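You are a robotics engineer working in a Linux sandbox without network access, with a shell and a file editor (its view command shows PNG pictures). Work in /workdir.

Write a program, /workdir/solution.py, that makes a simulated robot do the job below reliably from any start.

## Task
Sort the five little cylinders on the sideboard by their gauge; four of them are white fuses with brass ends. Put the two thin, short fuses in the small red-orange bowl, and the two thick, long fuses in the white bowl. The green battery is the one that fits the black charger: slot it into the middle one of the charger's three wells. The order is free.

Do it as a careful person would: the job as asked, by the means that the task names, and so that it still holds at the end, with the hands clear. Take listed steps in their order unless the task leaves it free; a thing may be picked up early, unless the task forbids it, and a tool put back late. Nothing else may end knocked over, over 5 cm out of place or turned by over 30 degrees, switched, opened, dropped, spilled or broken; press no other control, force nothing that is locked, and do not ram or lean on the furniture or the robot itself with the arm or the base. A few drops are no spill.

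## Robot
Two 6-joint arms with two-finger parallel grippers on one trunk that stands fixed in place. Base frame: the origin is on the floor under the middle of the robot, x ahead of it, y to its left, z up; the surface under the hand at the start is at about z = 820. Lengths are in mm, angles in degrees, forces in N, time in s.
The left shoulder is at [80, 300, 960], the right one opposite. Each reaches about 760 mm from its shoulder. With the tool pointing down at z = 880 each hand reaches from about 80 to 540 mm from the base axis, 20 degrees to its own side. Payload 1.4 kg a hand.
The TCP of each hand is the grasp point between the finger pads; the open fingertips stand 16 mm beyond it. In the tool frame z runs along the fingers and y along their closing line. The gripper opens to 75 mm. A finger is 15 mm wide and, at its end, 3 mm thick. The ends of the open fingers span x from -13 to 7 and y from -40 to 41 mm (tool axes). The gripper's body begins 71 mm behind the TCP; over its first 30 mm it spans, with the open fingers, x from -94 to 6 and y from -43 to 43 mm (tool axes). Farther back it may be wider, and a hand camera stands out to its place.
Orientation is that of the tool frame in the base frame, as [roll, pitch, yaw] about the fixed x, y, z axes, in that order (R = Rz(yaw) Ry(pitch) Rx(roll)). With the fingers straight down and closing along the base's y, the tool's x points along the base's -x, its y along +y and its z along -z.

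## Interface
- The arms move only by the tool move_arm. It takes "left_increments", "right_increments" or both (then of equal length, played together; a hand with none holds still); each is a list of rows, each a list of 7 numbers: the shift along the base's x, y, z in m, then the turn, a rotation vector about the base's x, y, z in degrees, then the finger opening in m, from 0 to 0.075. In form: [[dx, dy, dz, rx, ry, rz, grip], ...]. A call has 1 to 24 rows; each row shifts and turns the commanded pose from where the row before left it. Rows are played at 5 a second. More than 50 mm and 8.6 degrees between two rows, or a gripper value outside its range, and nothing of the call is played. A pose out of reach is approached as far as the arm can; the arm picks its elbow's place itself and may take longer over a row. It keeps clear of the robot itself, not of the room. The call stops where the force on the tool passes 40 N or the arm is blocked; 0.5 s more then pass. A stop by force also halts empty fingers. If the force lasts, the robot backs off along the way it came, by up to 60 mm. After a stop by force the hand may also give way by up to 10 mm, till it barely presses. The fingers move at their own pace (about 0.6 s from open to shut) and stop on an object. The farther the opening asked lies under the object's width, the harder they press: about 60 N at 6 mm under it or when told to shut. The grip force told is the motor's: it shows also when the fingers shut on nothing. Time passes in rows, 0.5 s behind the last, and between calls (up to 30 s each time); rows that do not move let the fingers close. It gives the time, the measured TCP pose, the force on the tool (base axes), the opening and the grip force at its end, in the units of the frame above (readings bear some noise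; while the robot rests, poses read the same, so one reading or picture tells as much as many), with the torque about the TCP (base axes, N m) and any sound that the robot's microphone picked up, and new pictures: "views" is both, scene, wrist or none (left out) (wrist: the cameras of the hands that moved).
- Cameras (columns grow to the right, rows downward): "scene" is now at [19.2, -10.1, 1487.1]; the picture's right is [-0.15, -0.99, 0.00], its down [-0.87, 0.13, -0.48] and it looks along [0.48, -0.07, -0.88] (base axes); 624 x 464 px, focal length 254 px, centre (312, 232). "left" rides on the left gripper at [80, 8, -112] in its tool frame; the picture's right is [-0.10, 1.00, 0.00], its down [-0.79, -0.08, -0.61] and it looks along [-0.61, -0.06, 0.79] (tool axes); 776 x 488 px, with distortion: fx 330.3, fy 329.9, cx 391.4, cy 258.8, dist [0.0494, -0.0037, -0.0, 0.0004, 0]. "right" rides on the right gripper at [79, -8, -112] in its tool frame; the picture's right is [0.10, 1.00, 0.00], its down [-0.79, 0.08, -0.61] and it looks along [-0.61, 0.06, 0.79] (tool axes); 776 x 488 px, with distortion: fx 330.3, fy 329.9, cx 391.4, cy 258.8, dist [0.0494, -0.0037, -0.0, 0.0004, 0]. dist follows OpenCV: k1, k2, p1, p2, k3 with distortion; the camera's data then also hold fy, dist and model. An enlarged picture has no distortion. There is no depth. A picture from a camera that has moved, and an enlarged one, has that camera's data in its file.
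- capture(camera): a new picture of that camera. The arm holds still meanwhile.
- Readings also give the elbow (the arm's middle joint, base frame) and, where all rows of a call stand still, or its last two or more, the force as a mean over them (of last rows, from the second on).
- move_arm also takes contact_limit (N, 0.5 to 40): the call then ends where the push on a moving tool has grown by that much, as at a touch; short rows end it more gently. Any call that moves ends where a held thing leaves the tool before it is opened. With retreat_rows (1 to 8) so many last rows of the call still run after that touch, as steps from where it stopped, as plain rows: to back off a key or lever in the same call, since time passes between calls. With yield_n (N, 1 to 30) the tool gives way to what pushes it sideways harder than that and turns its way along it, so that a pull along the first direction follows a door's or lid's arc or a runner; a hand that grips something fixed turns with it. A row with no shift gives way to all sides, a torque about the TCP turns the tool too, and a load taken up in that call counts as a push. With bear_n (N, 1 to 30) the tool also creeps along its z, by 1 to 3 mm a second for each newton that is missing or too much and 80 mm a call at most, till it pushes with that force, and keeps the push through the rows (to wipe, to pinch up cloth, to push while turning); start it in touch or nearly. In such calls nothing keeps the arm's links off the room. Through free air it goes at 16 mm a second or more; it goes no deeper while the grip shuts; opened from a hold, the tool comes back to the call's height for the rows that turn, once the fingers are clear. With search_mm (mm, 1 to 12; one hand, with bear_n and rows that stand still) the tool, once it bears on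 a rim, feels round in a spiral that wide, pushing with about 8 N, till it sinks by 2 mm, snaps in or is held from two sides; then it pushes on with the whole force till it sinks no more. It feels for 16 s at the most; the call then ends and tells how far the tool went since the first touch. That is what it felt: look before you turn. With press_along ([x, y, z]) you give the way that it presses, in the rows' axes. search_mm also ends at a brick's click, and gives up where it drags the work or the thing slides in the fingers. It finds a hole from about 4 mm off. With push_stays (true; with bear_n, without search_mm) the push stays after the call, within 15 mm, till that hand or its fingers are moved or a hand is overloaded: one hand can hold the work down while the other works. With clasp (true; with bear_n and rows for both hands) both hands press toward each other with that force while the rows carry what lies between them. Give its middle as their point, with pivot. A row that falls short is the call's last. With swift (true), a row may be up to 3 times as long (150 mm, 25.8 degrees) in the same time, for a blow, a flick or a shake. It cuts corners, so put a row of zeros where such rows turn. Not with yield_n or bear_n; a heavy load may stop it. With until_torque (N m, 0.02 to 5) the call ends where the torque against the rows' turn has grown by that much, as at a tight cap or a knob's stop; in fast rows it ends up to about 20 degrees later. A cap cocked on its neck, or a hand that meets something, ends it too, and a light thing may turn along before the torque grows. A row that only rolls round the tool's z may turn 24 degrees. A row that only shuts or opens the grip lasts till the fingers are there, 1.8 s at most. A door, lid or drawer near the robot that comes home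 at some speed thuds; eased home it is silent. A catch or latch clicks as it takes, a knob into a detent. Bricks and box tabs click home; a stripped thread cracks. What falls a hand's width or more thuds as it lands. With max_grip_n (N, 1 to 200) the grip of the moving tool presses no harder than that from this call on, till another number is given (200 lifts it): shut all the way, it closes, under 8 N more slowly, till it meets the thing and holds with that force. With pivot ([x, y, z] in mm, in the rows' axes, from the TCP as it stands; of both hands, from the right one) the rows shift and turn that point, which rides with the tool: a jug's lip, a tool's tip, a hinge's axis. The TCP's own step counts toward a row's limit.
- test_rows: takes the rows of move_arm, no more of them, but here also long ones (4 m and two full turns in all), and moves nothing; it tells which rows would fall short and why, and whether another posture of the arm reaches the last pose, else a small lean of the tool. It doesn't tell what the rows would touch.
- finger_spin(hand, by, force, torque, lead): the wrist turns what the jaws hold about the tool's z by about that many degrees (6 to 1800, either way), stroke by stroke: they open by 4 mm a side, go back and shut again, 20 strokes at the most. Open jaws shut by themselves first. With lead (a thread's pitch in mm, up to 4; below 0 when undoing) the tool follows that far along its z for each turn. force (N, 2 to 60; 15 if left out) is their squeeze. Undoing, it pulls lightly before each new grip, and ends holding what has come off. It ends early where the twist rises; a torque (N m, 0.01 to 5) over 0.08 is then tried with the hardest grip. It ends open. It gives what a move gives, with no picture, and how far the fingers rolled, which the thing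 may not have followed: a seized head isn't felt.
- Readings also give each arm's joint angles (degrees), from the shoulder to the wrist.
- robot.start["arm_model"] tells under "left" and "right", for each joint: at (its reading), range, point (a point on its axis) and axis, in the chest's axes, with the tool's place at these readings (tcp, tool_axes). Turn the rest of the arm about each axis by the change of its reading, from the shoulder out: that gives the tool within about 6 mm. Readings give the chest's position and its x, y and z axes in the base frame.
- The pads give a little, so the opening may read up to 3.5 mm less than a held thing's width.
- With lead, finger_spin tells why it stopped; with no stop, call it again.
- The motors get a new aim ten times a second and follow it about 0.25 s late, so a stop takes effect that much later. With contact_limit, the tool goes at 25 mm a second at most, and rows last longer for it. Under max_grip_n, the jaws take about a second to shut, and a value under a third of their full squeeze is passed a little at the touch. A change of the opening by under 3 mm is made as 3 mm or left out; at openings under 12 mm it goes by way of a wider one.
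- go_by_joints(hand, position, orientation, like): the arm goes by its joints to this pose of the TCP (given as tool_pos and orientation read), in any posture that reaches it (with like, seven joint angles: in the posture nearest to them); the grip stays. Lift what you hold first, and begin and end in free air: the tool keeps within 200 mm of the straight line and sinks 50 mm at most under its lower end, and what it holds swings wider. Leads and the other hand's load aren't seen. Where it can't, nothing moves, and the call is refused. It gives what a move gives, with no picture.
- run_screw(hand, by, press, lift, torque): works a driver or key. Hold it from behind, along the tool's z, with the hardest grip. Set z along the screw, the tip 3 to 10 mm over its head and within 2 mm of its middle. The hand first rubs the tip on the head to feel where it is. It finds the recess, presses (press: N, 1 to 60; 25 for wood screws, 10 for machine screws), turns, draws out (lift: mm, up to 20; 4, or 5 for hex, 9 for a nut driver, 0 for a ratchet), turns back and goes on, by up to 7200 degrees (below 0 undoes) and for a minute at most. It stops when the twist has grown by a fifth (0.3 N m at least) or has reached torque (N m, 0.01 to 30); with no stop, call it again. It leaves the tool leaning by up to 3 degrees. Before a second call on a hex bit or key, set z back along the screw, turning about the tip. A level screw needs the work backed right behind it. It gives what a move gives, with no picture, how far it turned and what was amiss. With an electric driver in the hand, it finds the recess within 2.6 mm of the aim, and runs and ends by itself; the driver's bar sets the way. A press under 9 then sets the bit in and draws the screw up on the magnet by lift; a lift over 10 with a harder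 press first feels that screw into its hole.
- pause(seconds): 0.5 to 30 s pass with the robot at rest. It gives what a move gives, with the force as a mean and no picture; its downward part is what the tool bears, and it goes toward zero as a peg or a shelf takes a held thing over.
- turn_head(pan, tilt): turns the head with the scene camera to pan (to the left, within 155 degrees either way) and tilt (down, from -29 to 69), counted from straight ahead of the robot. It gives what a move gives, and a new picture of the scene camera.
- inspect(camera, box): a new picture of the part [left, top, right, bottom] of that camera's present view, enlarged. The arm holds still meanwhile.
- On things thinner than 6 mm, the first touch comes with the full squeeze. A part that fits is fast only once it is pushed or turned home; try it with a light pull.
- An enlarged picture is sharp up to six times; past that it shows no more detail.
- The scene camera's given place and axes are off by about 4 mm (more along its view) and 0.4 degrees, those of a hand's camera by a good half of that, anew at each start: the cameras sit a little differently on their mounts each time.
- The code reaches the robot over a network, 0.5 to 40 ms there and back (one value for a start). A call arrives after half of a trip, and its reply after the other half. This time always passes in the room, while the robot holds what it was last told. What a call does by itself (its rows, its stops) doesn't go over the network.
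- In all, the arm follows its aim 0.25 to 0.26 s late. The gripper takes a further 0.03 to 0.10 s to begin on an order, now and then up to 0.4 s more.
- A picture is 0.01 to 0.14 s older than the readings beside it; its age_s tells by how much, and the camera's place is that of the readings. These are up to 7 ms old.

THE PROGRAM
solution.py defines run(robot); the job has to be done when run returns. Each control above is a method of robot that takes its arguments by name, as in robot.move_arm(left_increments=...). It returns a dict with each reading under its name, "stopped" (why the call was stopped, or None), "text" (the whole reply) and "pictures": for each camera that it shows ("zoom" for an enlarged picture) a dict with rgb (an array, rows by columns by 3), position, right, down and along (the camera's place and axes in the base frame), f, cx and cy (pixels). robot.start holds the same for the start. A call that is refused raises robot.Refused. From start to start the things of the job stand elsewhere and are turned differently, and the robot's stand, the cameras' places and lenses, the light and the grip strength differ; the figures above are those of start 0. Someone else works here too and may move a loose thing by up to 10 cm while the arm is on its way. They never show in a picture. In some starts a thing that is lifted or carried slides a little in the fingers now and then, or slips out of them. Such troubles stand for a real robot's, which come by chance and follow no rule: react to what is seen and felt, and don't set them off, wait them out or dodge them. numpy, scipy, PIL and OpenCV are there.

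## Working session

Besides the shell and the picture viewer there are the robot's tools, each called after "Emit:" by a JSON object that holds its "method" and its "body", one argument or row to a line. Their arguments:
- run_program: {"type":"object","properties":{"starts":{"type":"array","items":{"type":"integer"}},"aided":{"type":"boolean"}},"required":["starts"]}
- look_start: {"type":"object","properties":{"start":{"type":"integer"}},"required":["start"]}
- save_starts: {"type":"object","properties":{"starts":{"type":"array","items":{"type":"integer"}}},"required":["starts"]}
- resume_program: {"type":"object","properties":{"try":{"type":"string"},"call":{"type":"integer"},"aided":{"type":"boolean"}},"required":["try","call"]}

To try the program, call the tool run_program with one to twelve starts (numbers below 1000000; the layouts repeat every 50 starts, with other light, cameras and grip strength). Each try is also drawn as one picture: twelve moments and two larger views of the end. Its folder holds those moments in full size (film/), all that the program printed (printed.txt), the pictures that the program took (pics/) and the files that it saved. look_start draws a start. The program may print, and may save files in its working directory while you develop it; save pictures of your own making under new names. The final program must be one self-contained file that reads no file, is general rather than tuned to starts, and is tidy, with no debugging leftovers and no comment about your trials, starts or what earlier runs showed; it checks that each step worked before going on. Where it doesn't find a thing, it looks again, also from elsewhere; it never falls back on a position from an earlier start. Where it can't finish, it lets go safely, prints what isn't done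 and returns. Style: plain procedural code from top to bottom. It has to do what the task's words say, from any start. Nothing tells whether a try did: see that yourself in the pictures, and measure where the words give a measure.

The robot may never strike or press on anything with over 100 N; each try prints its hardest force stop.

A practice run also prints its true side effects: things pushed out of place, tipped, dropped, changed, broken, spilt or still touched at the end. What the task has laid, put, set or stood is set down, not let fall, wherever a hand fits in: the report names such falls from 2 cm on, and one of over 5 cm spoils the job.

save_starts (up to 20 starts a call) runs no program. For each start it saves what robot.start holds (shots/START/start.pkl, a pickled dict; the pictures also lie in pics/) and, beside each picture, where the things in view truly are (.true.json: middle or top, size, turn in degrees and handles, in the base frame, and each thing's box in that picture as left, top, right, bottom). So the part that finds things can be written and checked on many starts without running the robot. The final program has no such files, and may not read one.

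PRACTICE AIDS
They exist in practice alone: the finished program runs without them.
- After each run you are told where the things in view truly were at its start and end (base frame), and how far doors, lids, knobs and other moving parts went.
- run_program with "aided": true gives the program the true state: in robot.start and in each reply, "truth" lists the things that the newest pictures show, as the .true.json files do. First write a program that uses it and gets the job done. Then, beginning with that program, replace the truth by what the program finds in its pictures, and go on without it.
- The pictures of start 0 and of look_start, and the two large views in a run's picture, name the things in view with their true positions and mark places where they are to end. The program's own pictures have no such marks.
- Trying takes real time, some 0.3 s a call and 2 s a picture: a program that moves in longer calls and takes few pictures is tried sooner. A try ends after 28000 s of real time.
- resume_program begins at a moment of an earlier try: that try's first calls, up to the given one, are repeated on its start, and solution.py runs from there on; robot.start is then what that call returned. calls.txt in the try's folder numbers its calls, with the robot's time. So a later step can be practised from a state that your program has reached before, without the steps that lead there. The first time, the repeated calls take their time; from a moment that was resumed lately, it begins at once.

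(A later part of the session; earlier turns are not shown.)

View /workdir/m.png

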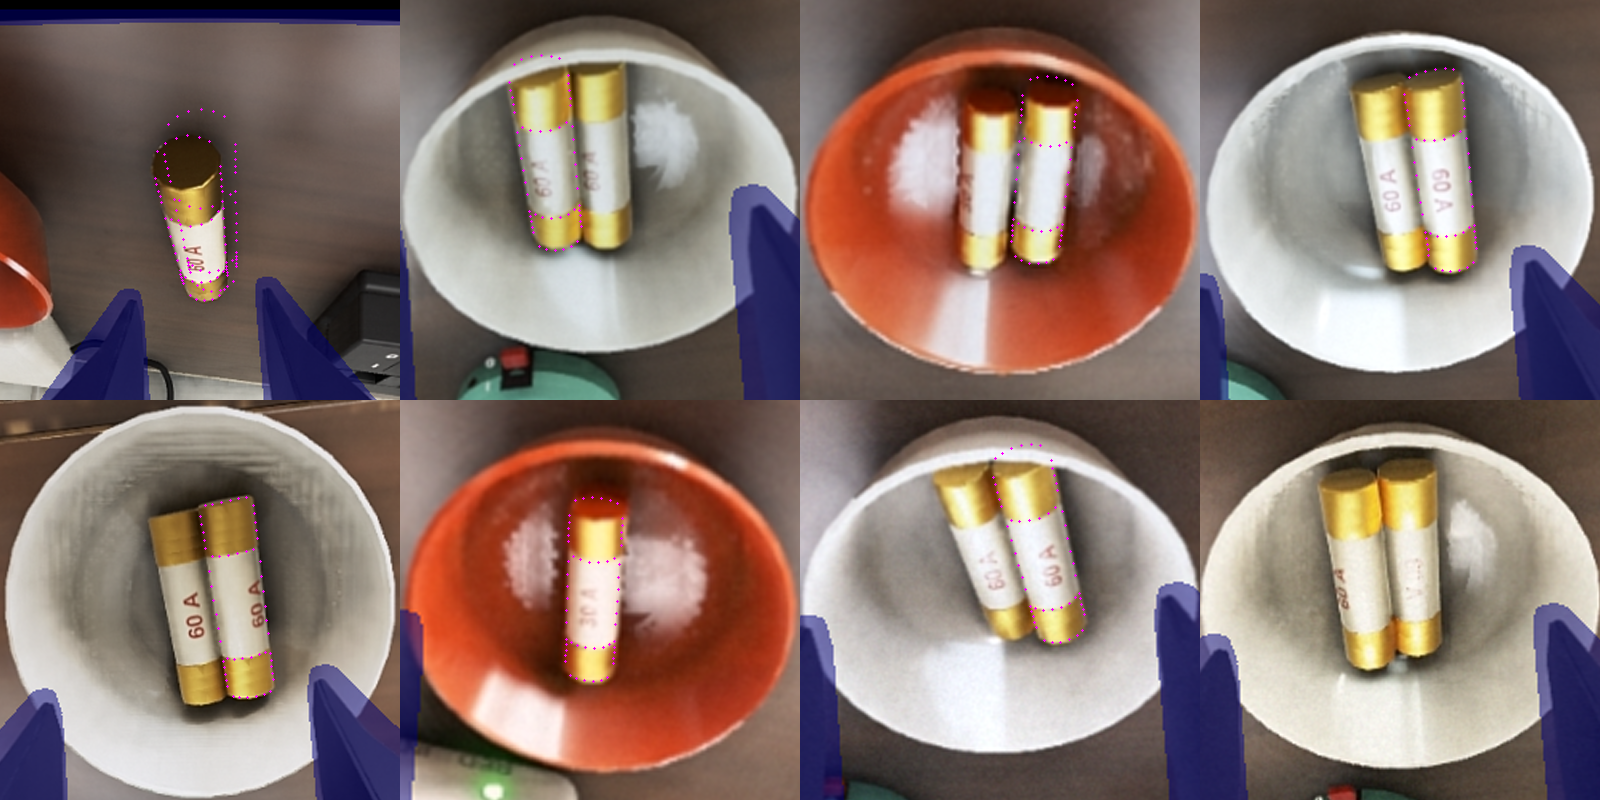

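```bash
cd /workdir && ls && wc -l src/*.py && cat src/a_head.py src/b_vision.py
```

```text
cal.pkl
cal2.pkl
chk.py
devtail.py
dv.py
exp2.py
exp3.py
exp4.py
exp5.py
kin.py
l0.txt
l1.txt
lay.py
m.png
m0.png
m1.png
m11.png
m2.png
m8.png
mk.sh
mont.py
pics
q.py
runs
sb.py
shots
solution.py
src
src_008
ss.pkl
st.py
start0
t1.py
t2.py
t3.py
t4.py
tab.py
tv.py
vis.py
  131 src/a_head.py
  329 src/b_vision.py
  104 src/c_arm.py
  289 src/d_plan.py
  353 src/e_move.py
  298 src/f_job.py
 1504 total
"""Sort four fuses into two bowls and stand a battery in the middle well of a charger.

The head camera maps the sideboard. Each arm learns from its hand camera how its true pose
differs from its readings. Then one cylinder after the other is moved, with a fresh map before
each step. Lengths are in mm, angles in degrees.

A thing is a dict with its kind, its place c and its direction a:
  thin, thick, battery   c is the middle, a the axis (of the battery: toward its plus end)
  red, white (bowls)     c is the middle of the foot
  charger                c is the mouth of the middle well, a points from its front to its back
"""
import cv2
import numpy as np
from scipy.ndimage import gaussian_filter1d, map_coordinates
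from scipy.optimize import least_squares, minimize
from scipy.spatial.transform import Rotation

TABLE = 820.0
UP = np.array([0.0, 0.0, 1.0])
TUBES = {'thin': (7.0, 25.0), 'thick': (10.25, 38.0), 'battery': (7.0, 25.0)}  # radius, half length
CAPS = {'thin': 11.5, 'thick': 17.5}
SLEEVE = 22.5  # half the length of the battery's green stretch
BOWLS = {'red': (50.0, 43.0), 'white': (66.0, 65.0)}  # radius, height
KNEE = (0.81, 0.32)  # where a bowl's dish meets its wall, as parts of radius and height
GOAL = {'thin': 'red', 'thick': 'white', 'battery': 'charger'}
NAMES = {'thin': 'thin fuse', 'thick': 'thick fuse', 'battery': 'battery',
         'red': 'red bowl', 'white': 'white bowl', 'charger': 'charger'}
WANTED = {'thin': 2, 'thick': 2, 'battery': 1}
CHARGER_TOP = TABLE + 36
CHARGER_BOX = np.array([[-50.0, -55, -36], [30, 55, 0]])  # from the middle well's mouth
SWITCH_BOX = np.array([[-42.0, -26, 2], [-34, -14, 12]])
WELL_HALF, WELL_PITCH, WELL_DEPTH = 9.0, 30.0, 24.0

SIDE = {'left': -1, 'right': 1}
DOWN = np.diag([-1.0, 1.0, -1.0])
UPPER_ARM, FOREARM, FOREARM_OFFSET, WRIST = 264.0, 245.0, 60.0, 74.0
TOOL = np.array([44.07, 0.0, 166.25])
JOINT_LOW = np.array([-140.0, -34, 20, -86, 8, -116])
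JOINT_HIGH = np.array([140.0, 110, 140, 86, 172, 116])
# An arm's errors: six joint offsets, the shift of its base, the shift and turn of its camera.
ERROR_SPREAD = np.array([2.5] * 6 + [9.0] * 3 + [1.3] * 3 + [0.2] * 3)
# A finger's side view in the tool's x and z.
FINGER = np.array([[7.0, -71], [7, 16], [1, 16], [-13, 0], [-50, -38], [-94, -62], [-94, -71]])
PALM = np.array([[-94.0, -43, -101], [6, 43, -71]])
CAMERA = np.array([80.0, 0, -112])
CAMERA_BOX = np.array([[76.0, -21, -138], [102, 21, -112]])
CARRY_HEIGHT = TABLE + 85
TOUCH = 20.0  # N; the joints' friction alone can read as less than this
LEASH = 18.0  # how far the command may lead the soft arm


# ---------------------------------------------------------------- geometry

def unit(v):
    v = np.asarray(v, float)
    return v / np.maximum(np.linalg.norm(v, axis=-1, keepdims=True), 1e-9)


def spin(vector):
    """The rotation matrices of rotation vectors."""
    return Rotation.from_rotvec(np.array(vector, float), degrees=True).as_matrix()


def spin_of(R):
    return Rotation.from_matrix(R).as_rotvec(degrees=True)


def about(axis, angle):
    """The rotations about the base axis 0, 1 or 2."""
    return spin(np.multiply.outer(angle, np.eye(3)[axis]))


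def heading(angle):
    angle = np.radians(angle)
    return np.stack([np.cos(angle), np.sin(angle), 0 * angle], -1)


def bearing(v):
    return np.degrees(np.arctan2(v[..., 1], v[..., 0]))


def grid(*values):
    return [g.ravel().astype(float) for g in np.meshgrid(*values, indexing='ij')]


def soften(r, scale):
    """Residuals in which outliers count for little."""
    return np.sign(r) * scale * np.sqrt(np.log1p((r / scale) ** 2))


def thing(kind, c, a=UP):
    return {'kind': kind, 'c': np.array(c, float), 'a': unit(a)}


def shoulder(hand):
    return np.array([60.0, -300.0 * SIDE[hand], 960.0])


def tool_frame(azimuth, tilt, roll=0.0):
    """Fingers down, tilted outward along the azimuth, rolled about themselves."""
    return about(2, azimuth) @ about(1, -tilt) @ DOWN @ about(2, roll)


def forward(hand, q):
    s = SIDE[hand]
    R = about(2, s * q[0])
    p = shoulder(hand) + R @ [20, 0, 0]
    for angle, link in zip(q[1:4], ([0, 0, UPPER_ARM], [-FOREARM_OFFSET, 0, FOREARM], [0, 0, WRIST])):
        R = R @ about(1, angle)
        p = p + R @ link
    R = R @ about(1, -180) @ about(0, -s * (q[4] - 90)) @ about(2, -s * q[5]) @ DOWN
    return p + R @ TOOL, R


def inverse(hand, p, R):
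    """The joint angles for one or many poses; out of reach the elbow comes out straight."""
    s = SIDE[hand]
    w = p - R @ TOOL - shoulder(hand)
    azimuth = bearing(w)
    M = about(2, -azimuth) @ R @ DOWN
    total = np.arctan2(M[..., 0, 2], M[..., 2, 2]) + np.pi
    r = np.hypot(w[..., 0], w[..., 1]) - 20 - WRIST * np.sin(total)
    z = w[..., 2] - WRIST * np.cos(total)
    fore = np.hypot(FOREARM, FOREARM_OFFSET)
    bend = np.arccos(np.clip((r * r + z * z - UPPER_ARM ** 2 - fore ** 2) / (2 * UPPER_ARM * fore), -1, 1))
    lift = np.arctan2(r, z) - np.arctan2(fore * np.sin(bend), UPPER_ARM + fore * np.cos(bend))
    elbow = bend + np.arctan2(FOREARM_OFFSET, FOREARM)
    swing = np.pi / 2 + s * np.arcsin(np.clip(M[..., 1, 2], -1, 1))
    roll = -s * np.arctan2(M[..., 1, 0], M[..., 1, 1])
    return np.degrees(np.stack([s * np.radians(azimuth), lift, elbow, total - lift - elbow, swing, roll], -1))


# ---------------------------------------------------------------- pictures

def view_of(picture):
    """A picture without distortion, with its camera's pose and a mask of what can be trusted."""
    rgb, f = picture['rgb'], picture['f']
    clear = np.full(rgb.shape[:2], 255, np.uint8)
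    if 'dist' in picture:
        plain = np.array([[f, 0, picture['cx']], [0, f, picture['cy']], [0, 0, 1]])
        lens = plain.copy()
        lens[1, 1] = picture['fy']
        rgb, clear = (cv2.undistort(m, lens, np.array(picture['dist'], float), None, plain) for m in (rgb, clear))
    clear = cv2.erode(clear // 255, np.ones((7, 7), np.uint8), borderValue=0)
    u, _, v = np.linalg.svd(np.column_stack([picture['right'], picture['down'], picture['along']]))
    return {'rgb': rgb, 'clear': clear, 'tints': {}, 'p': np.array(picture['position'], float), 'R': u @ v,
            'f': f, 'centre': np.array([picture['cx'], picture['cy']]) - 0.5}


def project(view, P):
    d = (P - view['p']) @ view['R']
    return view['centre'] + view['f'] * d[..., :2] / np.maximum(d[..., 2:], 1)


def on_plane(view, pixels, z):
    flat = (pixels - view['centre']) / view['f']
    d = np.concatenate([flat, np.ones(flat.shape[:-1] + (1,))], -1) @ view['R'].T
    return view['p'] + d * (z - view['p'][2]) / np.minimum(d[..., 2:], -1e-3)


def sample(image, pixels, order=1, mode='nearest'):
    return map_coordinates(image, [pixels[..., 1], pixels[..., 0]], order=order, mode=mode)


def visible(view, P):
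    return sample(view['clear'], project(view, P), 0, 'constant') > 0


def hide(view, P):
    """Take the convex body with the corners P out of what the view is trusted for."""
    hull = cv2.convexHull(np.clip(project(view, P), -5000, 5000).astype(np.int32))
    cv2.fillConvexPoly(view['clear'], hull, 0)
    cv2.polylines(view['clear'], [hull], True, 0, int(view['f'] / 35))


def tint(view, name):
    """A map of how much each pixel has of a colour; a clear edge is a step of about one."""
    if name not in view['tints']:
        r, g, b = cv2.split(cv2.GaussianBlur(view['rgb'].astype(np.float32), (0, 0), 0.8))
        top = np.maximum(np.maximum(r, g), b) + 40
        if name == 'brass':
            m = np.clip(10 * (np.minimum(g, r) - b - 0.33 * np.maximum(r - b, 0)) / top - 0.3, 0, 1)
        elif name == 'green':
            m = np.clip((g - r) / top / 0.3, 0, 1) * (g > b - 5)
        elif name == 'red':
            m = np.clip((r - g - 0.17 * top) / 45, 0, 1)
        elif name == 'light':
            m = 1.5 * np.log(np.minimum(np.minimum(r, g), b) + 60)
        elif name == 'dark':
            m = -2 * np.log(top)
        else:
            m = 4 * (b - r) / top - 0.6 * np.log(top)
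        view['tints'][name] = m.astype(np.float32)
    return view['tints'][name]


def tube_outline(eye, t, start, end, ends, count):
    """The outline of a stretch of a cylinder: its points, their tangents and their outward normals.

    Of the two ends, 'face' counts the end face in, 'band' only the mantle, None leaves the end out.
    """
    c, a, radius = t['c'], t['a'], TUBES[t['kind']][0]
    toward = eye - c - a * ((eye - c) @ a)
    grazing = np.arccos(min(radius / max(np.linalg.norm(toward), 1), 0.99))
    toward = unit(toward)
    across = np.cross(a, toward)
    along = np.linspace(start, end, count + 2)[1:-1, None]
    P, T, N = [], [], []
    for angle in (grazing, -grazing):
        out = np.cos(angle) * toward + np.sin(angle) * across
        P.append(c + a * along + radius * out)
        T.append(np.tile(a, (count, 1)))
        N.append(np.tile(out, (count, 1)))
    for place, axial, how in ((start, -a, ends[0]), (end, a, ends[1])):
        if how:
            far_rim = how == 'face' and (eye - c - a * place) @ axial > 0
            angle = np.linspace(-0.9, 0.9, 6)[:, None] + np.pi * far_rim
            out = np.cos(angle) * toward + np.sin(angle) * across
            P.append(c + a * place + radius * out)
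            T.append(np.cos(angle) * across - np.sin(angle) * toward)
            N.append(unit(axial + out * far_rim))
    return np.vstack(P), np.vstack(T), np.vstack(N)


def well_outline(y):
    N = np.repeat(heading(np.arange(0.0, 360, 90)), 6, 0)
    T = np.cross(UP, N)
    return [0, y, 0] + WELL_HALF * (N + np.tile(np.linspace(-0.75, 0.75, 6), 4)[:, None] * T), T, N


def box_outline(eye, box, rounding, count):
    """The outline of a box with rounded edges, without its foot, in the box's own axes."""
    middle, half = box.mean(0), np.ptp(box, axis=0) / 2 - rounding
    faces = np.vstack([heading(np.arange(0.0, 360, 90)), UP])
    P, T, N = [], [], []
    for i, j in ((0, 1), (1, 2), (2, 3), (3, 0), (0, 4), (1, 4), (2, 4), (3, 4)):
        edge = middle + half * (faces[i] + faces[j])
        if ((eye - edge) @ faces[i]) * ((eye - edge) @ faces[j]) < 0:
            along = np.cross(faces[i], faces[j])
            out = unit(np.cross(along, eye - edge))
            out *= np.sign(out @ (faces[i] + faces[j]))
            steps = np.linspace(-0.8, 0.8, count if j == 4 else 3)[:, None]
            P.append(edge + rounding * out + steps * half * along)
            T.append(np.tile(along, (len(steps), 1)))
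            N.append(np.tile(out, (len(steps), 1)))
    return [np.vstack(rows + [np.zeros((0, 3))]) for rows in (P, T, N)]


def charger_axes(charger):
    return np.column_stack([charger['a'], np.cross(UP, charger['a']), UP])


def outline(eye, t):
    """The parts of a thing's outline as seen from eye: (tint inside, points, tangents, normals)."""
    kind = t['kind']
    if kind in CAPS:
        half = TUBES[kind][1]
        body = half - CAPS[kind]
        return [('brass', *tube_outline(eye, t, -half, -body, ('face', 'band'), 5)),
                ('brass', *tube_outline(eye, t, body, half, ('band', 'face'), 5)),
                ('light', *tube_outline(eye, t, -body, body, (None, None), 6))]
    if kind == 'battery':
        sunk = t['a'][2] > 0.9 and t.get('in_well')
        start = CHARGER_TOP + 3 - t['c'][2] if sunk else -SLEEVE
        return [('green', *tube_outline(eye, t, start, SLEEVE, (None if sunk else 'band', 'band'), 16))]
    if kind in BOWLS:
        radius, height = BOWLS[kind]
        N = heading(bearing(t['c'] - eye) + np.arange(-180.0, 180, 5))
        P = t['c'] + height * UP + radius * N
        if kind == 'red':
            knee = t['c'] + KNEE[1] * height * UP + KNEE[0] * radius * N
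            wall = np.cross(np.cross(UP, N), P - knee)
            P = np.where(np.sum((eye - P) * wall, 1, keepdims=True) > 0, knee, P)
        thirds = np.array_split(np.arange(len(P)), 3)
        return [('red' if kind == 'red' else 'light', P[i], np.cross(UP, N[i]), N[i]) for i in thirds]
    axes = charger_axes(t)
    eye = (eye - t['c']) @ axes
    parts = [('dark', *well_outline(y)) for y in (-WELL_PITCH, 0, WELL_PITCH)]
    parts += [('slate', *box_outline(eye, CHARGER_BOX, 1.0, 10)), ('red', *box_outline(eye, SWITCH_BOX, 1.5, 4))]
    return [(name, t['c'] + P @ axes.T, T @ axes.T, N @ axes.T) for name, P, T, N in parts if len(P)]


def likeness(view, t, shifts=np.zeros((1, 3))):
    """How well the picture shows the thing's outline, from 0 to 1, for each shift of the thing."""
    margin = 3.0 if t['kind'] in BOWLS else 2.0
    logs = []
    for name, P, _, N in outline(view['p'], t):
        P = P + shifts[:, None]
        image = tint(view, name)
        step = sample(image, project(view, P - margin * N)) - sample(image, project(view, P + margin * N))
        seen = visible(view, P)
        mean = np.sum(np.clip(step / 0.6, -0.5, 1) * seen, 1) / np.maximum(seen.sum(1), 0.5 * seen.shape[1])
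        logs.append(np.log(np.maximum(mean, 0.2 if name == 'light' and t['kind'] in CAPS else 0.02)))
    return np.exp(np.mean(logs, 0))


def edges(view, t, reach):
    """The picture's edges within reach (mm) of the thing's outline: points, pixels, pixel normals."""
    found = []
    reach = max(2.0, np.ceil(reach * view['f'] / np.linalg.norm(t['c'] - view['p'])))
    offsets = np.arange(-reach - 3, reach + 3.1, 0.5)
    for name, P, T, N in outline(view['p'], t):
        pixel = project(view, P)
        tangent = unit(project(view, P + 0.1 * T) - pixel)
        normal = tangent[:, ::-1] * [1, -1]
        normal *= np.sign(np.sum(normal * (project(view, P + 0.1 * N) - pixel), 1))[:, None]
        line = pixel[:, None] + normal[:, None] * offsets[:, None]
        profile = sum(sample(tint(view, name), line + k * tangent[:, None]) for k in (-1, 0, 1)) / 3
        fall = -8 * gaussian_filter1d(profile, 2, axis=1, order=1)
        peak = (fall >= np.roll(fall, 1, 1)) & (fall >= np.roll(fall, -1, 1))
        merit = (fall * peak * np.exp(-0.5 * (offsets / reach) ** 2))[:, 6:-6]
        i, k = np.arange(len(P)), np.argmax(merit, 1) + 6
        before, top, after = fall[i, k - 1], fall[i, k], fall[i, k + 1]
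        offset = offsets[k] + 0.25 * (before - after) / np.minimum(before - 2 * top + after, -1e-9)
        good = (merit.max(1) > 0.15) & visible(view, P)
        found.append((P[good], (pixel + normal * offset[:, None])[good], normal[good]))
    return [np.vstack(column) for column in zip(*found)]


def misfit(view, P, pixels, normals, tolerance, swell=0.0):
    """How far the points lie off their edges, which blur has shifted outward by swell pixels.

    It counts in about pixels, and little beyond the tolerance (mm).
    """
    scale = np.linalg.norm(P - view['p'], axis=1) / view['f']
    off = np.sum((project(view, P) - pixels) * normals, 1) + swell
    return soften(off * scale, tolerance) / np.hypot(scale, 0.3)


def refine(views, t, freedom, reaches=(3, 1.5, 1), axes=np.eye(3)):
    """Fit a thing to the pictures' edges; freedom is its leeway in shift and turn along the axes."""
    def motion(x):
        return axes @ (x[:6] * freedom)[:3], spin(axes @ (x[:6] * freedom)[3:])

    def residuals(x):
        shift, turn = motion(x)
        return np.concatenate([x] + [0.5 * misfit(view, t['c'] + shift + P @ turn.T, pixels, normals, reach / 2, swell)
                                     for swell, (view, P, pixels, normals) in zip(x[6:], matches)])

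    x = np.zeros(6 + len(views))
    shift, turn = motion(x)
    for reach in reaches:
        matches = []
        for view in views:
            P, pixels, normals = edges(view, dict(t, c=t['c'] + shift, a=turn @ t['a']), reach)
            matches.append((view, (P - t['c'] - shift) @ turn, pixels, normals))
        x = least_squares(residuals, x, ftol=1e-4).x
        shift, turn = motion(x)
    t = dict(t, c=t['c'] + shift, a=turn @ t['a'])
    return dict(t, score=max(likeness(view, t)[0] for view in views))


def level_shifts(span, step):
    steps = np.arange(-span, span + 0.01, step)
    return np.column_stack(grid(steps, steps, [0]))


def search(view, t, shifts, turns=(0,)):
    """The best of the given shifts and level turns of a thing."""
    best = dict(t, score=-1)
    for turn in turns:
        turned = dict(t, a=about(2, turn) @ t['a'])
        scores = likeness(view, turned, shifts)
        if scores.max() > best['score']:
            best = dict(turned, c=t['c'] + shifts[np.argmax(scores)], score=scores.max())
    return best


def patches(view, mask, z, smallest, largest, step):
    """For each patch of a mask with a fitting area (mm2), places all over it on the plane z."""
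    count, labels, stats, middles = cv2.connectedComponentsWithStats(mask.astype(np.uint8) & view['clear'])
    for i in range(1, count):
        middle = on_plane(view, middles[i], z)
        area = stats[i, cv2.CC_STAT_AREA] * (np.linalg.norm(middle - view['p']) / view['f']) ** 2
        if smallest < area < largest and 250 < middle[0] < 850 and abs(middle[1]) < 650:
            places = on_plane(view, np.argwhere(labels == i)[:, ::-1].astype(float), z)
            places[:, :2] = np.round(places[:, :2] / step) * step
            yield np.unique(places.round(1), axis=0)


def candidates(view, t, places, anchor, turns):
    """For each level turn, the best pose of the thing that has its point anchor at one of the places."""
    middle = places.mean(0)
    for turn in turns:
        R = about(2, turn)
        yield search(view, dict(t, c=middle - R @ anchor, a=R @ t['a']), places - middle)


def axis_points(t, count=9):
    radius, half = TUBES[t['kind']]
    return t['c'] + np.linspace(radius - half, half - radius, count)[:, None] * t['a']


def overlap(one, other):
    if one['kind'] not in TUBES or other['kind'] not in TUBES:
        return one['kind'] == other['kind']
    gap = np.linalg.norm((axis_points(one)[:, None] - axis_points(other))[..., :2], axis=-1).min()
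    return gap < 0.7 * (TUBES[one['kind']][0] + TUBES[other['kind']][0])


def confirm(view, guesses, freedom, least):
    """Refine the better guesses and keep those that stand the test."""
    found = []
    for guess in sorted(guesses, key=lambda t: -t['score'])[:60]:
        if guess['score'] > 0.6 * least and not any(overlap(guess, t) for t in found):
            t = refine([view], guess, freedom, (4, 2, 1))
            if t['score'] > least:
                found.append(t)
    return found


def find_fuses(view, floor=TABLE, freedom=(10, 10, 0.1, 0.1, 0.1, 20), least=0.55):
    guesses = []
    for kind, cap in CAPS.items():
        radius, half = TUBES[kind]
        mask = cv2.GaussianBlur(tint(view, 'brass'), (0, 0), 1.5) > 0.4
        for places in patches(view, mask, floor + radius, 0.4 * radius * cap, 9 * radius * cap, 2.5):
            guesses += candidates(view, thing(kind, UP, [1, 0, 0]), places, [half - cap / 2, 0, 0], range(0, 360, 10))
    return confirm(view, guesses, freedom, least)


def find_battery(view, floor=TABLE):
    mask = cv2.GaussianBlur(tint(view, 'green'), (0, 0), 1.5) > 0.4
    found = []
    for height, axis, turns in ((25, UP, [0]), (7, [1, 0, 0], range(0, 180, 10))):
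        guesses = []
        for places in patches(view, mask, floor + height, 80, 1500, 2):
            guesses += candidates(view, thing('battery', UP, axis), places, np.zeros(3), turns)
        found += confirm(view, guesses, (10, 10, 0.1, 0.1, 0.1, 20), 0.55)
    return found


def nub_contrast(view, c, a):
    """How clearly the picture shows a nub standing out of the battery's end along a."""
    sight = unit(c + SLEEVE * a - view['p'])
    along, aside = np.meshgrid(np.arange(2.6, 3.7, 0.2), np.arange(-3.5, 3.6, 0.25), indexing='ij')
    along = along + SLEEVE + 6 * max(sight @ a, 0)
    P = c + along[..., None] * a + aside[..., None] * unit(np.cross(a, sight))
    profile = sample(tint(view, 'light'), project(view, P)).mean(0)
    return np.abs(np.diff(profile)).sum() - abs(profile[-1] - profile[0])


def find_bowls(view):
    light = tint(view, 'light')
    masks = {'red': cv2.GaussianBlur(tint(view, 'red'), (0, 0), 0.02 * view['f']) > 0.3,
             'white': cv2.GaussianBlur(light, (0, 0), 3) > np.percentile(light, 99) - 0.8}
    guesses = []
    for kind, (_, height) in BOWLS.items():
        for places in patches(view, masks[kind], TABLE + height, 2500, 1e6, 3):
            guesses += candidates(view, thing(kind, UP), places, height * UP, [0])
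    return confirm(view, guesses, (10, 10, 0.1, 0.1, 0.1, 0.1), 0.45)


def find_charger(view):
    switch = SWITCH_BOX.mean(0)
    guesses = []
    for places in patches(view, tint(view, 'red') > 0.5, CHARGER_TOP + switch[2], 60, 400, 2):
        guesses += candidates(view, thing('charger', UP, [1, 0, 0]), places, switch, range(0, 360, 5))
    return confirm(view, guesses, (10, 10, 0.1, 0.1, 0.1, 10), 0.5)
```

```bash
cd /workdir && cat src/c_arm.py src/d_plan.py
```

```text
# ---------------------------------------------------------------- the arms' true poses

def reading(reply, hand):
    R = Rotation.from_euler('xyz', reply[hand + '_orientation'], degrees=True).as_matrix()
    return np.array(reply[hand + '_tool_pos'], float), R, np.delete(np.array(reply[hand + '_joint angles'], float), 2)


def true_pose(hand, error, read):
    p, R, q = read
    (p0, R0), (p1, R1) = forward(hand, q), forward(hand, q + error[:6])
    return p + p1 - p0 + error[6:9], R1 @ R0.T @ R


def camera_pose(hand, error, read, mount):
    p, R = true_pose(hand, error, read)
    return {'p': p + R @ (mount[0] + error[9:12]), 'R': R @ spin(error[12:]) @ mount[1]}


def finger_points(opening, side, profile=FINGER):
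    """Points on the inner and the outer face of a finger, in the tool's axes."""
    x, z = profile.T
    thickness = np.interp(z, [-63, 0, 16], [25, 7, 3])
    return np.vstack([np.column_stack([x, side * (opening / 2 + 0 * z + y), z]) for y in (0, thickness)])


def hand_view(picture, reply, hand, error):
    """The view of a hand's camera at its true pose, with the fingers masked."""
    view = view_of(picture)
    read = reading(reply, hand)
    view.update(read=read, mount=(read[1].T @ (view['p'] - read[0]), read[1].T @ view['R']), whole=view['clear'].copy())
    opening = reply[hand + '_gripper_width']
    for part in (finger_points(opening, -1), finger_points(opening, 1), np.column_stack(grid(*PALM.T))):
        hide(view, read[0] + part @ read[1].T)
    view.update(camera_pose(hand, error, read, view['mount']))
    return view


def nudged(view, x, pivot):
    turn = spin(x[3:])
    return dict(view, p=pivot + turn @ (view['p'] - pivot) + x[:3], R=turn @ view['R'])


def aim_roughly(view, things, pivot):
    """Turn and shift a view until the coloured spots of the map fall on those of its picture."""
    spots = {}
    for t in things:
        if t['kind'] in CAPS:
            cap = (TUBES[t['kind']][1] - CAPS[t['kind']] / 2) * t['a']
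            spots.setdefault('brass', []).extend([t['c'] + cap, t['c'] - cap])
        elif t['kind'] == 'battery':
            spots['green'] = [t['c']]
        elif t['kind'] == 'charger':
            spots['red'] = [t['c'] + charger_axes(t) @ SWITCH_BOX.mean(0)]

    def cost(x):
        moved = nudged(view, x, pivot)
        hits = sum(sample(maps[name], project(moved, np.array(spots[name])), 1, 'constant').sum() for name in spots)
        return 1e-4 * x[:3] @ x[:3] + 1e-4 * x[3:] @ x[3:] - hits

    turns = np.arange(-7.5, 8, 2.5)
    starts = np.column_stack(grid([0], [0], [0], turns, turns, turns))
    for blur, keep in ((14, 4), (7, 1)):
        maps = {name: cv2.GaussianBlur(tint(view, name), (0, 0), blur)
                - cv2.GaussianBlur(tint(view, name), (0, 0), 2.5 * blur) for name in spots}
        starts = [minimize(cost, x, method='Powell', options={'xtol': 0.05, 'ftol': 1e-3}).x
                  for x in sorted(starts, key=cost)[:keep]]
    return nudged(view, starts[0], pivot)


def aim_finely(view, things, pivot, spread, reaches, start=np.zeros(6)):
    """Turn and shift a view until the things' outlines lie on its edges; gives it with those edges."""
    things = [t for t in things if (t['c'] - view['p']) @ view['R'][:, 2] > 60]
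    x, match = start / spread, None
    for reach in reaches if things else ():
        moved = nudged(view, x * spread, pivot)
        match = [np.vstack(column) for column in zip(*[edges(moved, t, reach) for t in things])]
        x = least_squares(lambda y: np.r_[y, 0.5 * misfit(nudged(view, y * spread, pivot), *match, reach / 2)],
                          x, ftol=1e-4).x
    return nudged(view, x * spread, pivot), match


def sighting(view, things):
    """The edges by which a hand's view is tied to the map, or None where it shows too little."""
    pivot = view['read'][0]
    view, _ = aim_finely(aim_roughly(view, things, pivot), things, pivot, np.repeat([5.0, 2.0], 3), (6, 4, 2))
    seen = [t for t in things if likeness(view, t)[0] > 0.5]
    if len(seen) < 2:
        return None
    view, match = aim_finely(view, seen, pivot, np.repeat([5.0, 2.0], 3), (2, 1))
    return {key: view[key] for key in ('read', 'mount', 'f', 'centre')}, match


def fit_error(hand, error, sightings):
    """The arm's errors that best explain all its sightings, and each sighting's misfit in pixels."""
    def misfits(x, tolerance):
        return [misfit(dict(view, **camera_pose(hand, x * ERROR_SPREAD, view['read'], view['mount'])), *match, tolerance)
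                for view, match in sightings]

    x = error / ERROR_SPREAD
    for tolerance in (20.0, 1.5):
        x = least_squares(lambda y: np.r_[y, 0.15 * np.concatenate(misfits(y, tolerance))], x, ftol=1e-5).x
    return x * ERROR_SPREAD, [np.median(np.abs(m)) for m in misfits(x, 20.0)]


# ---------------------------------------------------------------- planning

def box_distance(excess):
    return np.linalg.norm(np.maximum(excess, 0), axis=-1) + np.minimum(excess.max(-1), 0)


def distance(P, t):
    """How far the points P are from a thing, below zero within it."""
    d = P - t['c']
    if t['kind'] in TUBES:
        radius, half = TUBES[t['kind']]
        along = d @ t['a']
        across = np.linalg.norm(d - along[..., None] * t['a'], axis=-1)
        return box_distance(np.stack([across - radius, np.abs(along) - half], -1)) + t.get('gives_way', 0)
    if t['kind'] in BOWLS:
        radius, height = BOWLS[t['kind']]
        r, z = np.hypot(d[..., 0], d[..., 1]), d[..., 2]
        inside = np.array([[0, 4], [0.45 * radius, 4], [KNEE[0] * radius - 2.5, KNEE[1] * height + 1.5],
                           [radius - 3, height]])
        hollow = np.min([(z - z0) * dr - (r - r0) * dz
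                         for (r0, z0), (dr, dz) in zip(inside, unit(np.diff(inside, axis=0)))], 0)
        over = np.hypot(z - height, np.maximum(np.abs(r - radius + 1.5) - 1.5, 0))
        return np.where(z > height, over, np.maximum(hollow, r - radius))
    d = d @ charger_axes(t)
    body, switch = (box_distance(np.maximum(low - d, d - high)) for low, high in (CHARGER_BOX, SWITCH_BOX))
    return np.minimum(body, switch - 3)


def gripper_points(opening):
    corners = np.vstack([FINGER, FINGER[:1]])
    profile = np.vstack([np.linspace(a, b, int(np.linalg.norm(b - a) / 7) + 1, endpoint=False)
                         for a, b in zip(corners, corners[1:])])
    bracket = np.vstack([np.linspace([8, y, -90], [76, y, -120], 8) for y in (-20, 0, 20)])
    boxes = [np.column_stack(grid(*np.linspace(low, high, n).T)) for (low, high), n in ((PALM, 3), (CAMERA_BOX, 2))]
    return np.vstack([finger_points(opening, -1, profile), finger_points(opening, 1, profile), bracket] + boxes)


def surface_points(t):
    radius, half = TUBES[t['kind']]
    across = unit(np.cross(t['a'], np.eye(3)[np.argmin(np.abs(t['a']))]))
    ring = spin(np.outer(np.arange(0, 360, 36), t['a'])) @ across * radius
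    return (t['c'] + np.linspace(-half, half, 9)[:, None, None] * t['a'] + ring).reshape(-1, 3)


def clearance(P, things, limit=25.0):
    """For each cloud of points, its distance from the things."""
    least = np.full(P.shape[:-2], limit)
    for t in things if P.size else ():
        if distance(P.reshape(-1, 3)[::7], t).min() < limit + 40:
            least = np.minimum(least, distance(P, t).min(-1))
    return least


def gripper_clearance(p, R, opening, things):
    """For many poses, the room between the gripper and the things; the fingertips may touch the table."""
    points = gripper_points(opening)
    P = p[:, None] + points @ R.transpose(0, 2, 1)
    room = clearance(P, things)
    room = np.minimum(room, P[:, points[:, 2] < -25, 2].min(1) - TABLE - 3)
    return np.where(P[..., 2].min(1) < TABLE + 0.5, -1, room)


def joints_for(arm, p, R):
    """What the joints have to read for a true pose."""
    return inverse(arm['hand'], p - arm['error'][6:9], R) - arm['error'][:6]


def slack(arm, p, R):
    """How many degrees the joints have to spare in a true pose, below zero out of reach."""
    q = joints_for(arm, p, R)
    spare = np.minimum(q - JOINT_LOW, JOINT_HIGH - q)
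    elbow = q[..., 2] + min(arm['error'][2], 0) - JOINT_LOW[2]
    return np.minimum(spare.min(-1), 0.4 * elbow)


def tool_poses(held_c, held_a, c, a, closing):
    """The tool poses that put a cylinder, given in the tool's axes, at c along a, with the jaws along closing."""
    def axes(first, second):
        first, second = np.broadcast_arrays(first, second)
        third = unit(np.cross(first, second))
        return np.stack([first, np.cross(third, first), third], -1)

    R = axes(a, closing) @ np.swapaxes(axes(held_a, np.eye(3)[1]), -1, -2)
    return c - (R @ held_c[..., None])[..., 0], R


def level_closing(a, lean):
    """The jaws' line for a lying cylinder whose direction a is the tool's x, leaning about it."""
    lean = np.radians(lean)[..., None]
    return np.cross(a, UP) * np.cos(lean) + UP * np.sin(lean)


def in_tool(t, p, R):
    return dict(t, c=(t['c'] - p) @ R, a=t['a'] @ R)


def in_base(t, p, R):
    return dict(t, c=p + R @ t['c'], a=R @ t['a'])


def standing(t):
    return abs(t['a'][2]) > 0.7


def ranked(arm, p, R, opening, things, cost, least_room):
    """The poses that the arm reaches with room to spare, the best first: (index, cost)."""
    spare = slack(arm, p, R)
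    index = np.flatnonzero(spare > 3)
    room = gripper_clearance(p[index], R[index], opening, things)
    cost = cost[index] + 0.12 * np.maximum(9 - room, 0) ** 2 + 0.06 * np.maximum(10 - spare[index], 0) ** 2
    return [(index[i], cost[i]) for i in np.argsort(cost) if room[i] > least_room]


def upright_grips(arm, t):
    """Poses that take the standing battery by its upper end: places, axes, costs, pitches."""
    tilt, swing = grid(range(25, 61, 5), range(-60, 61, 15))
    R = tool_frame(bearing(t['c'] - shoulder(arm['hand'])) + swing, tilt)
    return t['c'] + 16 * UP - R @ [0, 0, 4], R, 0.03 * np.abs(swing), tilt


def lying_grips(t, opening, twist):
    """Poses that take a lying cylinder, with the jaws twisted about the vertical: places, axes, costs, pitches."""
    radius = TUBES[t['kind']][0]
    flip, pitch, lean, offset = grid((-1, 1), range(-30, 56, 5), range(-20, 21, 5), (-16, -8, 0, 8, 16))
    a = flip[:, None] * (about(2, twist) @ t['a'])
    p, R = tool_poses(np.array([0.5, 0, 8.5]), about(1, pitch)[..., 0], t['c'] + np.outer(offset * flip, t['a']),
                      a, level_closing(a, lean))
    tips = np.vstack([finger_points(opening, side, FINGER[1:3]) for side in (-1, 1)])
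    raised = np.cross(R[..., 1], a)
    lowest = p[:, 2] + (tips @ R[:, 2].T).min(0)
    p = p + raised * ((t['c'][2] - radius + 1 - lowest) / raised[:, 2])[:, None]
    grip = -np.einsum('nij,kj,ni->nk', R, tips, raised).min(1) - np.sum((p - t['c']) * raised, 1)
    cost = (0.04 * np.abs(pitch - 10) + 0.08 * np.abs(lean) + 0.15 * np.abs(offset) + 0.2 * abs(twist)
            + np.maximum(5.5 - grip, 0) ** 2)
    by_plus_end = (t['kind'] == 'battery') & (twist == 0) & (pitch == -30) & (flip == -1) & (offset == -16)
    keep = (grip > 2) & ((np.abs(offset) < 1.2 * radius) | by_plus_end)
    return p[keep], R[keep], cost[keep], (pitch - 100 * by_plus_end)[keep]


def grasps(arm, t, things, twists=(0,)):
    """The ways in which an arm can take a cylinder, the best for each pitch, the best first."""
    found = []
    for twist in twists:
        obstacles = [u for u in things if u is not t] + [dict(t, gives_way=3)] * (twist != 0)
        for gap, price in ((11, 0), (6, 2), (3.5, 6)):
            opening = 2 * (TUBES[t['kind']][0] + gap) + 0.6 * abs(twist)
            p, R, cost, pitch = upright_grips(arm, t) if standing(t) else lying_grips(t, opening, twist)
            for plan in arm['failed']:
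                if overlap(plan['thing'], t):
                    cost = cost + 3 + 8 * (np.linalg.norm(spin_of(R @ plan['R'].T), axis=1) < 12)
            for i, total in ranked(arm, p, R, opening, obstacles, cost + price, 1.5):
                found.append({'hand': arm['hand'], 'thing': t, 'p': p[i], 'R': R[i], 'opening': opening,
                              'cost': total, 'pitch': pitch[i]})
    best = {}
    for grasp in sorted(found, key=lambda g: g['cost']):
        best.setdefault(grasp['pitch'], grasp)
    return [dict(grasp, held=gripped(t, grasp['p'], grasp['R'])) for grasp in best.values()]


def gripped(t, p, R):
    """A cylinder in the tool's axes, once the jaws have centred it."""
    held = in_tool(t, p, R)
    way = 1 if t['kind'] == 'battery' else np.sign(held['a'][0])
    return thing(t['kind'], held['c'] * [1, 0, 1], way * held['a'] * [1, 0, 1])


def release_opening(held):
    return 2 * TUBES[held['kind']][0] + 8


def best_put(arm, held, c, a, closing, things, cost, least_room=1.5):
    p, R = tool_poses(held['c'], held['a'], c, a, closing)
    for i, total in ranked(arm, p, R, release_opening(held), things, cost, least_room):
        return {'p': p[i], 'R': R[i], 'cost': total, 'thing': in_base(held, p[i], R[i])}
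    return None


def put_in_bowl(arm, held, bowl, things):
    """The pose that holds a fuse lowest in a bowl, beside what lies there; the fingers may brush that aside."""
    radius = TUBES[held['kind']][0]
    outward = bearing(bowl['c'] - shoulder(arm['hand']))
    inside = [t for t in things if t['kind'] in TUBES and within(t, bowl)]
    turns = list(range(-105, 106, 15)) + [(bearing(t['a']) - outward + 90) % 180 - 90 for t in inside]
    turn, aside = grid(turns, np.arange(-6, 6.1) * 0.45 * radius if inside else np.array([-1, 0, 1]) * radius)
    a = -heading(outward + turn)
    c = bowl['c'] + np.cross(UP, a) * aside[:, None] + (radius + 4) * UP
    body = surface_points(thing(held['kind'], np.zeros(3), [1, 0, 0])) @ about(2, bearing(a)).transpose(0, 2, 1)
    for _ in range(12):
        c[:, 2] += np.maximum(1 - clearance(c[:, None] + body, [bowl] + inside), 0)
    i, lean, extra = grid(range(len(c)), range(-30, 31, 10), (0, 4, 9))
    i = i.astype(int)
    cost = 0.4 * (c[i, 2] + extra - c[:, 2].min()) + 0.02 * np.abs(turn[i]) + 0.04 * np.abs(lean)
    keep = cost < 10
    i = i[keep]
    things = [dict(t, gives_way=9) if within(t, bowl) else t for t in things]
    return best_put(arm, held, c[i] + extra[keep, None] * UP, a[i], level_closing(a[i], lean[keep]), things, cost[keep])


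def put_in_well(arm, held, charger, things):
    """The pose that holds the battery deep in the middle well."""
    swing, short = grid(range(-40, 41, 5), (1, 3, 5, 7, 9))
    azimuth = bearing(charger['c'] - shoulder(arm['hand'])) + swing
    c = charger['c'] + (25 - WELL_DEPTH + short)[:, None] * UP
    p, R = tool_poses(held['c'], held['a'], c, UP, heading(azimuth + 90))
    lifted = slack(arm, p + (WELL_DEPTH + 8 - short)[:, None] * UP, R)
    cost = 0.04 * np.abs(swing) + 1.2 * short + 0.06 * np.maximum(10 - lifted, 0) ** 2
    keep = lifted > 2
    return best_put(arm, held, c[keep], UP, heading(azimuth[keep] + 90), things, cost[keep])


def put_in_goal(arm, held, things):
    goal = first(things, GOAL[held['kind']])
    if goal is None:
        return None
    if held['kind'] != 'battery':
        return put_in_bowl(arm, held, goal, things)
    return put_in_well(arm, held, goal, things) if holds_upright(held) else None


def holds_upright(held):
    """Whether the battery is held so that the hand can stand it on its minus end."""
    return held['kind'] == 'battery' and held['a'][0] < -0.3 and held['a'][2] < -0.35 and held['c'] @ held['a'] < -8


def put_on_table(arm, held, spot, yaw, things):
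    """The pose that sets a cylinder down on the table: standing if it is held so, else lying along yaw."""
    if holds_upright(held):
        swing, = grid(range(-45, 46, 15))
        closing = heading(bearing(spot - shoulder(arm['hand'])) + swing + 90)
        return best_put(arm, held, spot + 26 * UP, UP, closing, things, 0.03 * np.abs(swing), 4)
    flip, lean, extra = grid((-1, 1), range(-15, 16, 5), (1, 3))
    a = flip[:, None] * heading(yaw)
    c = spot + (TUBES[held['kind']][0] + extra)[:, None] * UP
    closing = level_closing(a * np.sign(held['a'][0]), lean)
    return best_put(arm, held, c, a, closing, things, 0.08 * np.abs(lean) + 0.3 * extra, 4)


def first(things, kind):
    return next((t for t in things if t['kind'] == kind), None)


def within(t, goal):
    reach = BOWLS[goal['kind']][0] - 8 if goal['kind'] in BOWLS else 7
    return np.linalg.norm((t['c'] - goal['c'])[:2]) < reach


def direct_plan(arms, t, things):
    """The best grasp by which one arm takes a cylinder to its goal."""
    best = None
    goal = first(things, GOAL[t['kind']])
    others = [u for u in things if u is not t]
    for arm in arms:
        if np.linalg.norm((goal['c'] - shoulder(arm['hand']))[:2]) > 730:
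            continue
        for grasp in grasps(arm, t, things):
            if best and grasp['cost'] + best['put_cost'] * 0.5 > best['cost']:
                break
            put = put_in_goal(arm, grasp['held'], others)
            if put and (best is None or grasp['cost'] + put['cost'] < best['cost']):
                best = dict(grasp, cost=grasp['cost'] + put['cost'], put_cost=put['cost'], relay=None)
    return best


def relay_plan(arms, t, things, spots, twists):
    """The best grasp by which a cylinder gets to a free spot from where it can be taken to its goal."""
    others = [u for u in things if u is not t]
    goal = first(things, GOAL[t['kind']])
    offers = sorted((g for arm in arms for g in grasps(arm, t, things, twists)), key=lambda g: g['cost'])[:6]
    nearer = min(arms, key=lambda arm: np.linalg.norm(goal['c'] - shoulder(arm['hand'])))
    plans = []
    for spot in spots[:4]:
        outward = bearing(spot - shoulder(nearer['hand']))
        for turn in (0,) if standing(t) else (90, 60, -60) if t['kind'] == 'battery' else (0, 30, -30, 60, -60, 90):
            options = []
            for grasp in offers:
                arm = next(arm for arm in arms if arm['hand'] == grasp['hand'])
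                put = put_on_table(arm, grasp['held'], spot, outward + turn, others)
                if put:
                    options.append((grasp['cost'] + put['cost'], grasp, put['thing']))
            if options:
                cost, grasp, laid = min(options, key=lambda option: option[0])
                onward = direct_plan(arms, laid, others + [laid])
                if onward:
                    plans.append(dict(grasp, cost=cost + onward['cost'] + 4, relay=(spot, outward + turn)))
        if plans:
            break
    return min(plans, key=lambda plan: plan['cost'], default=None)
```

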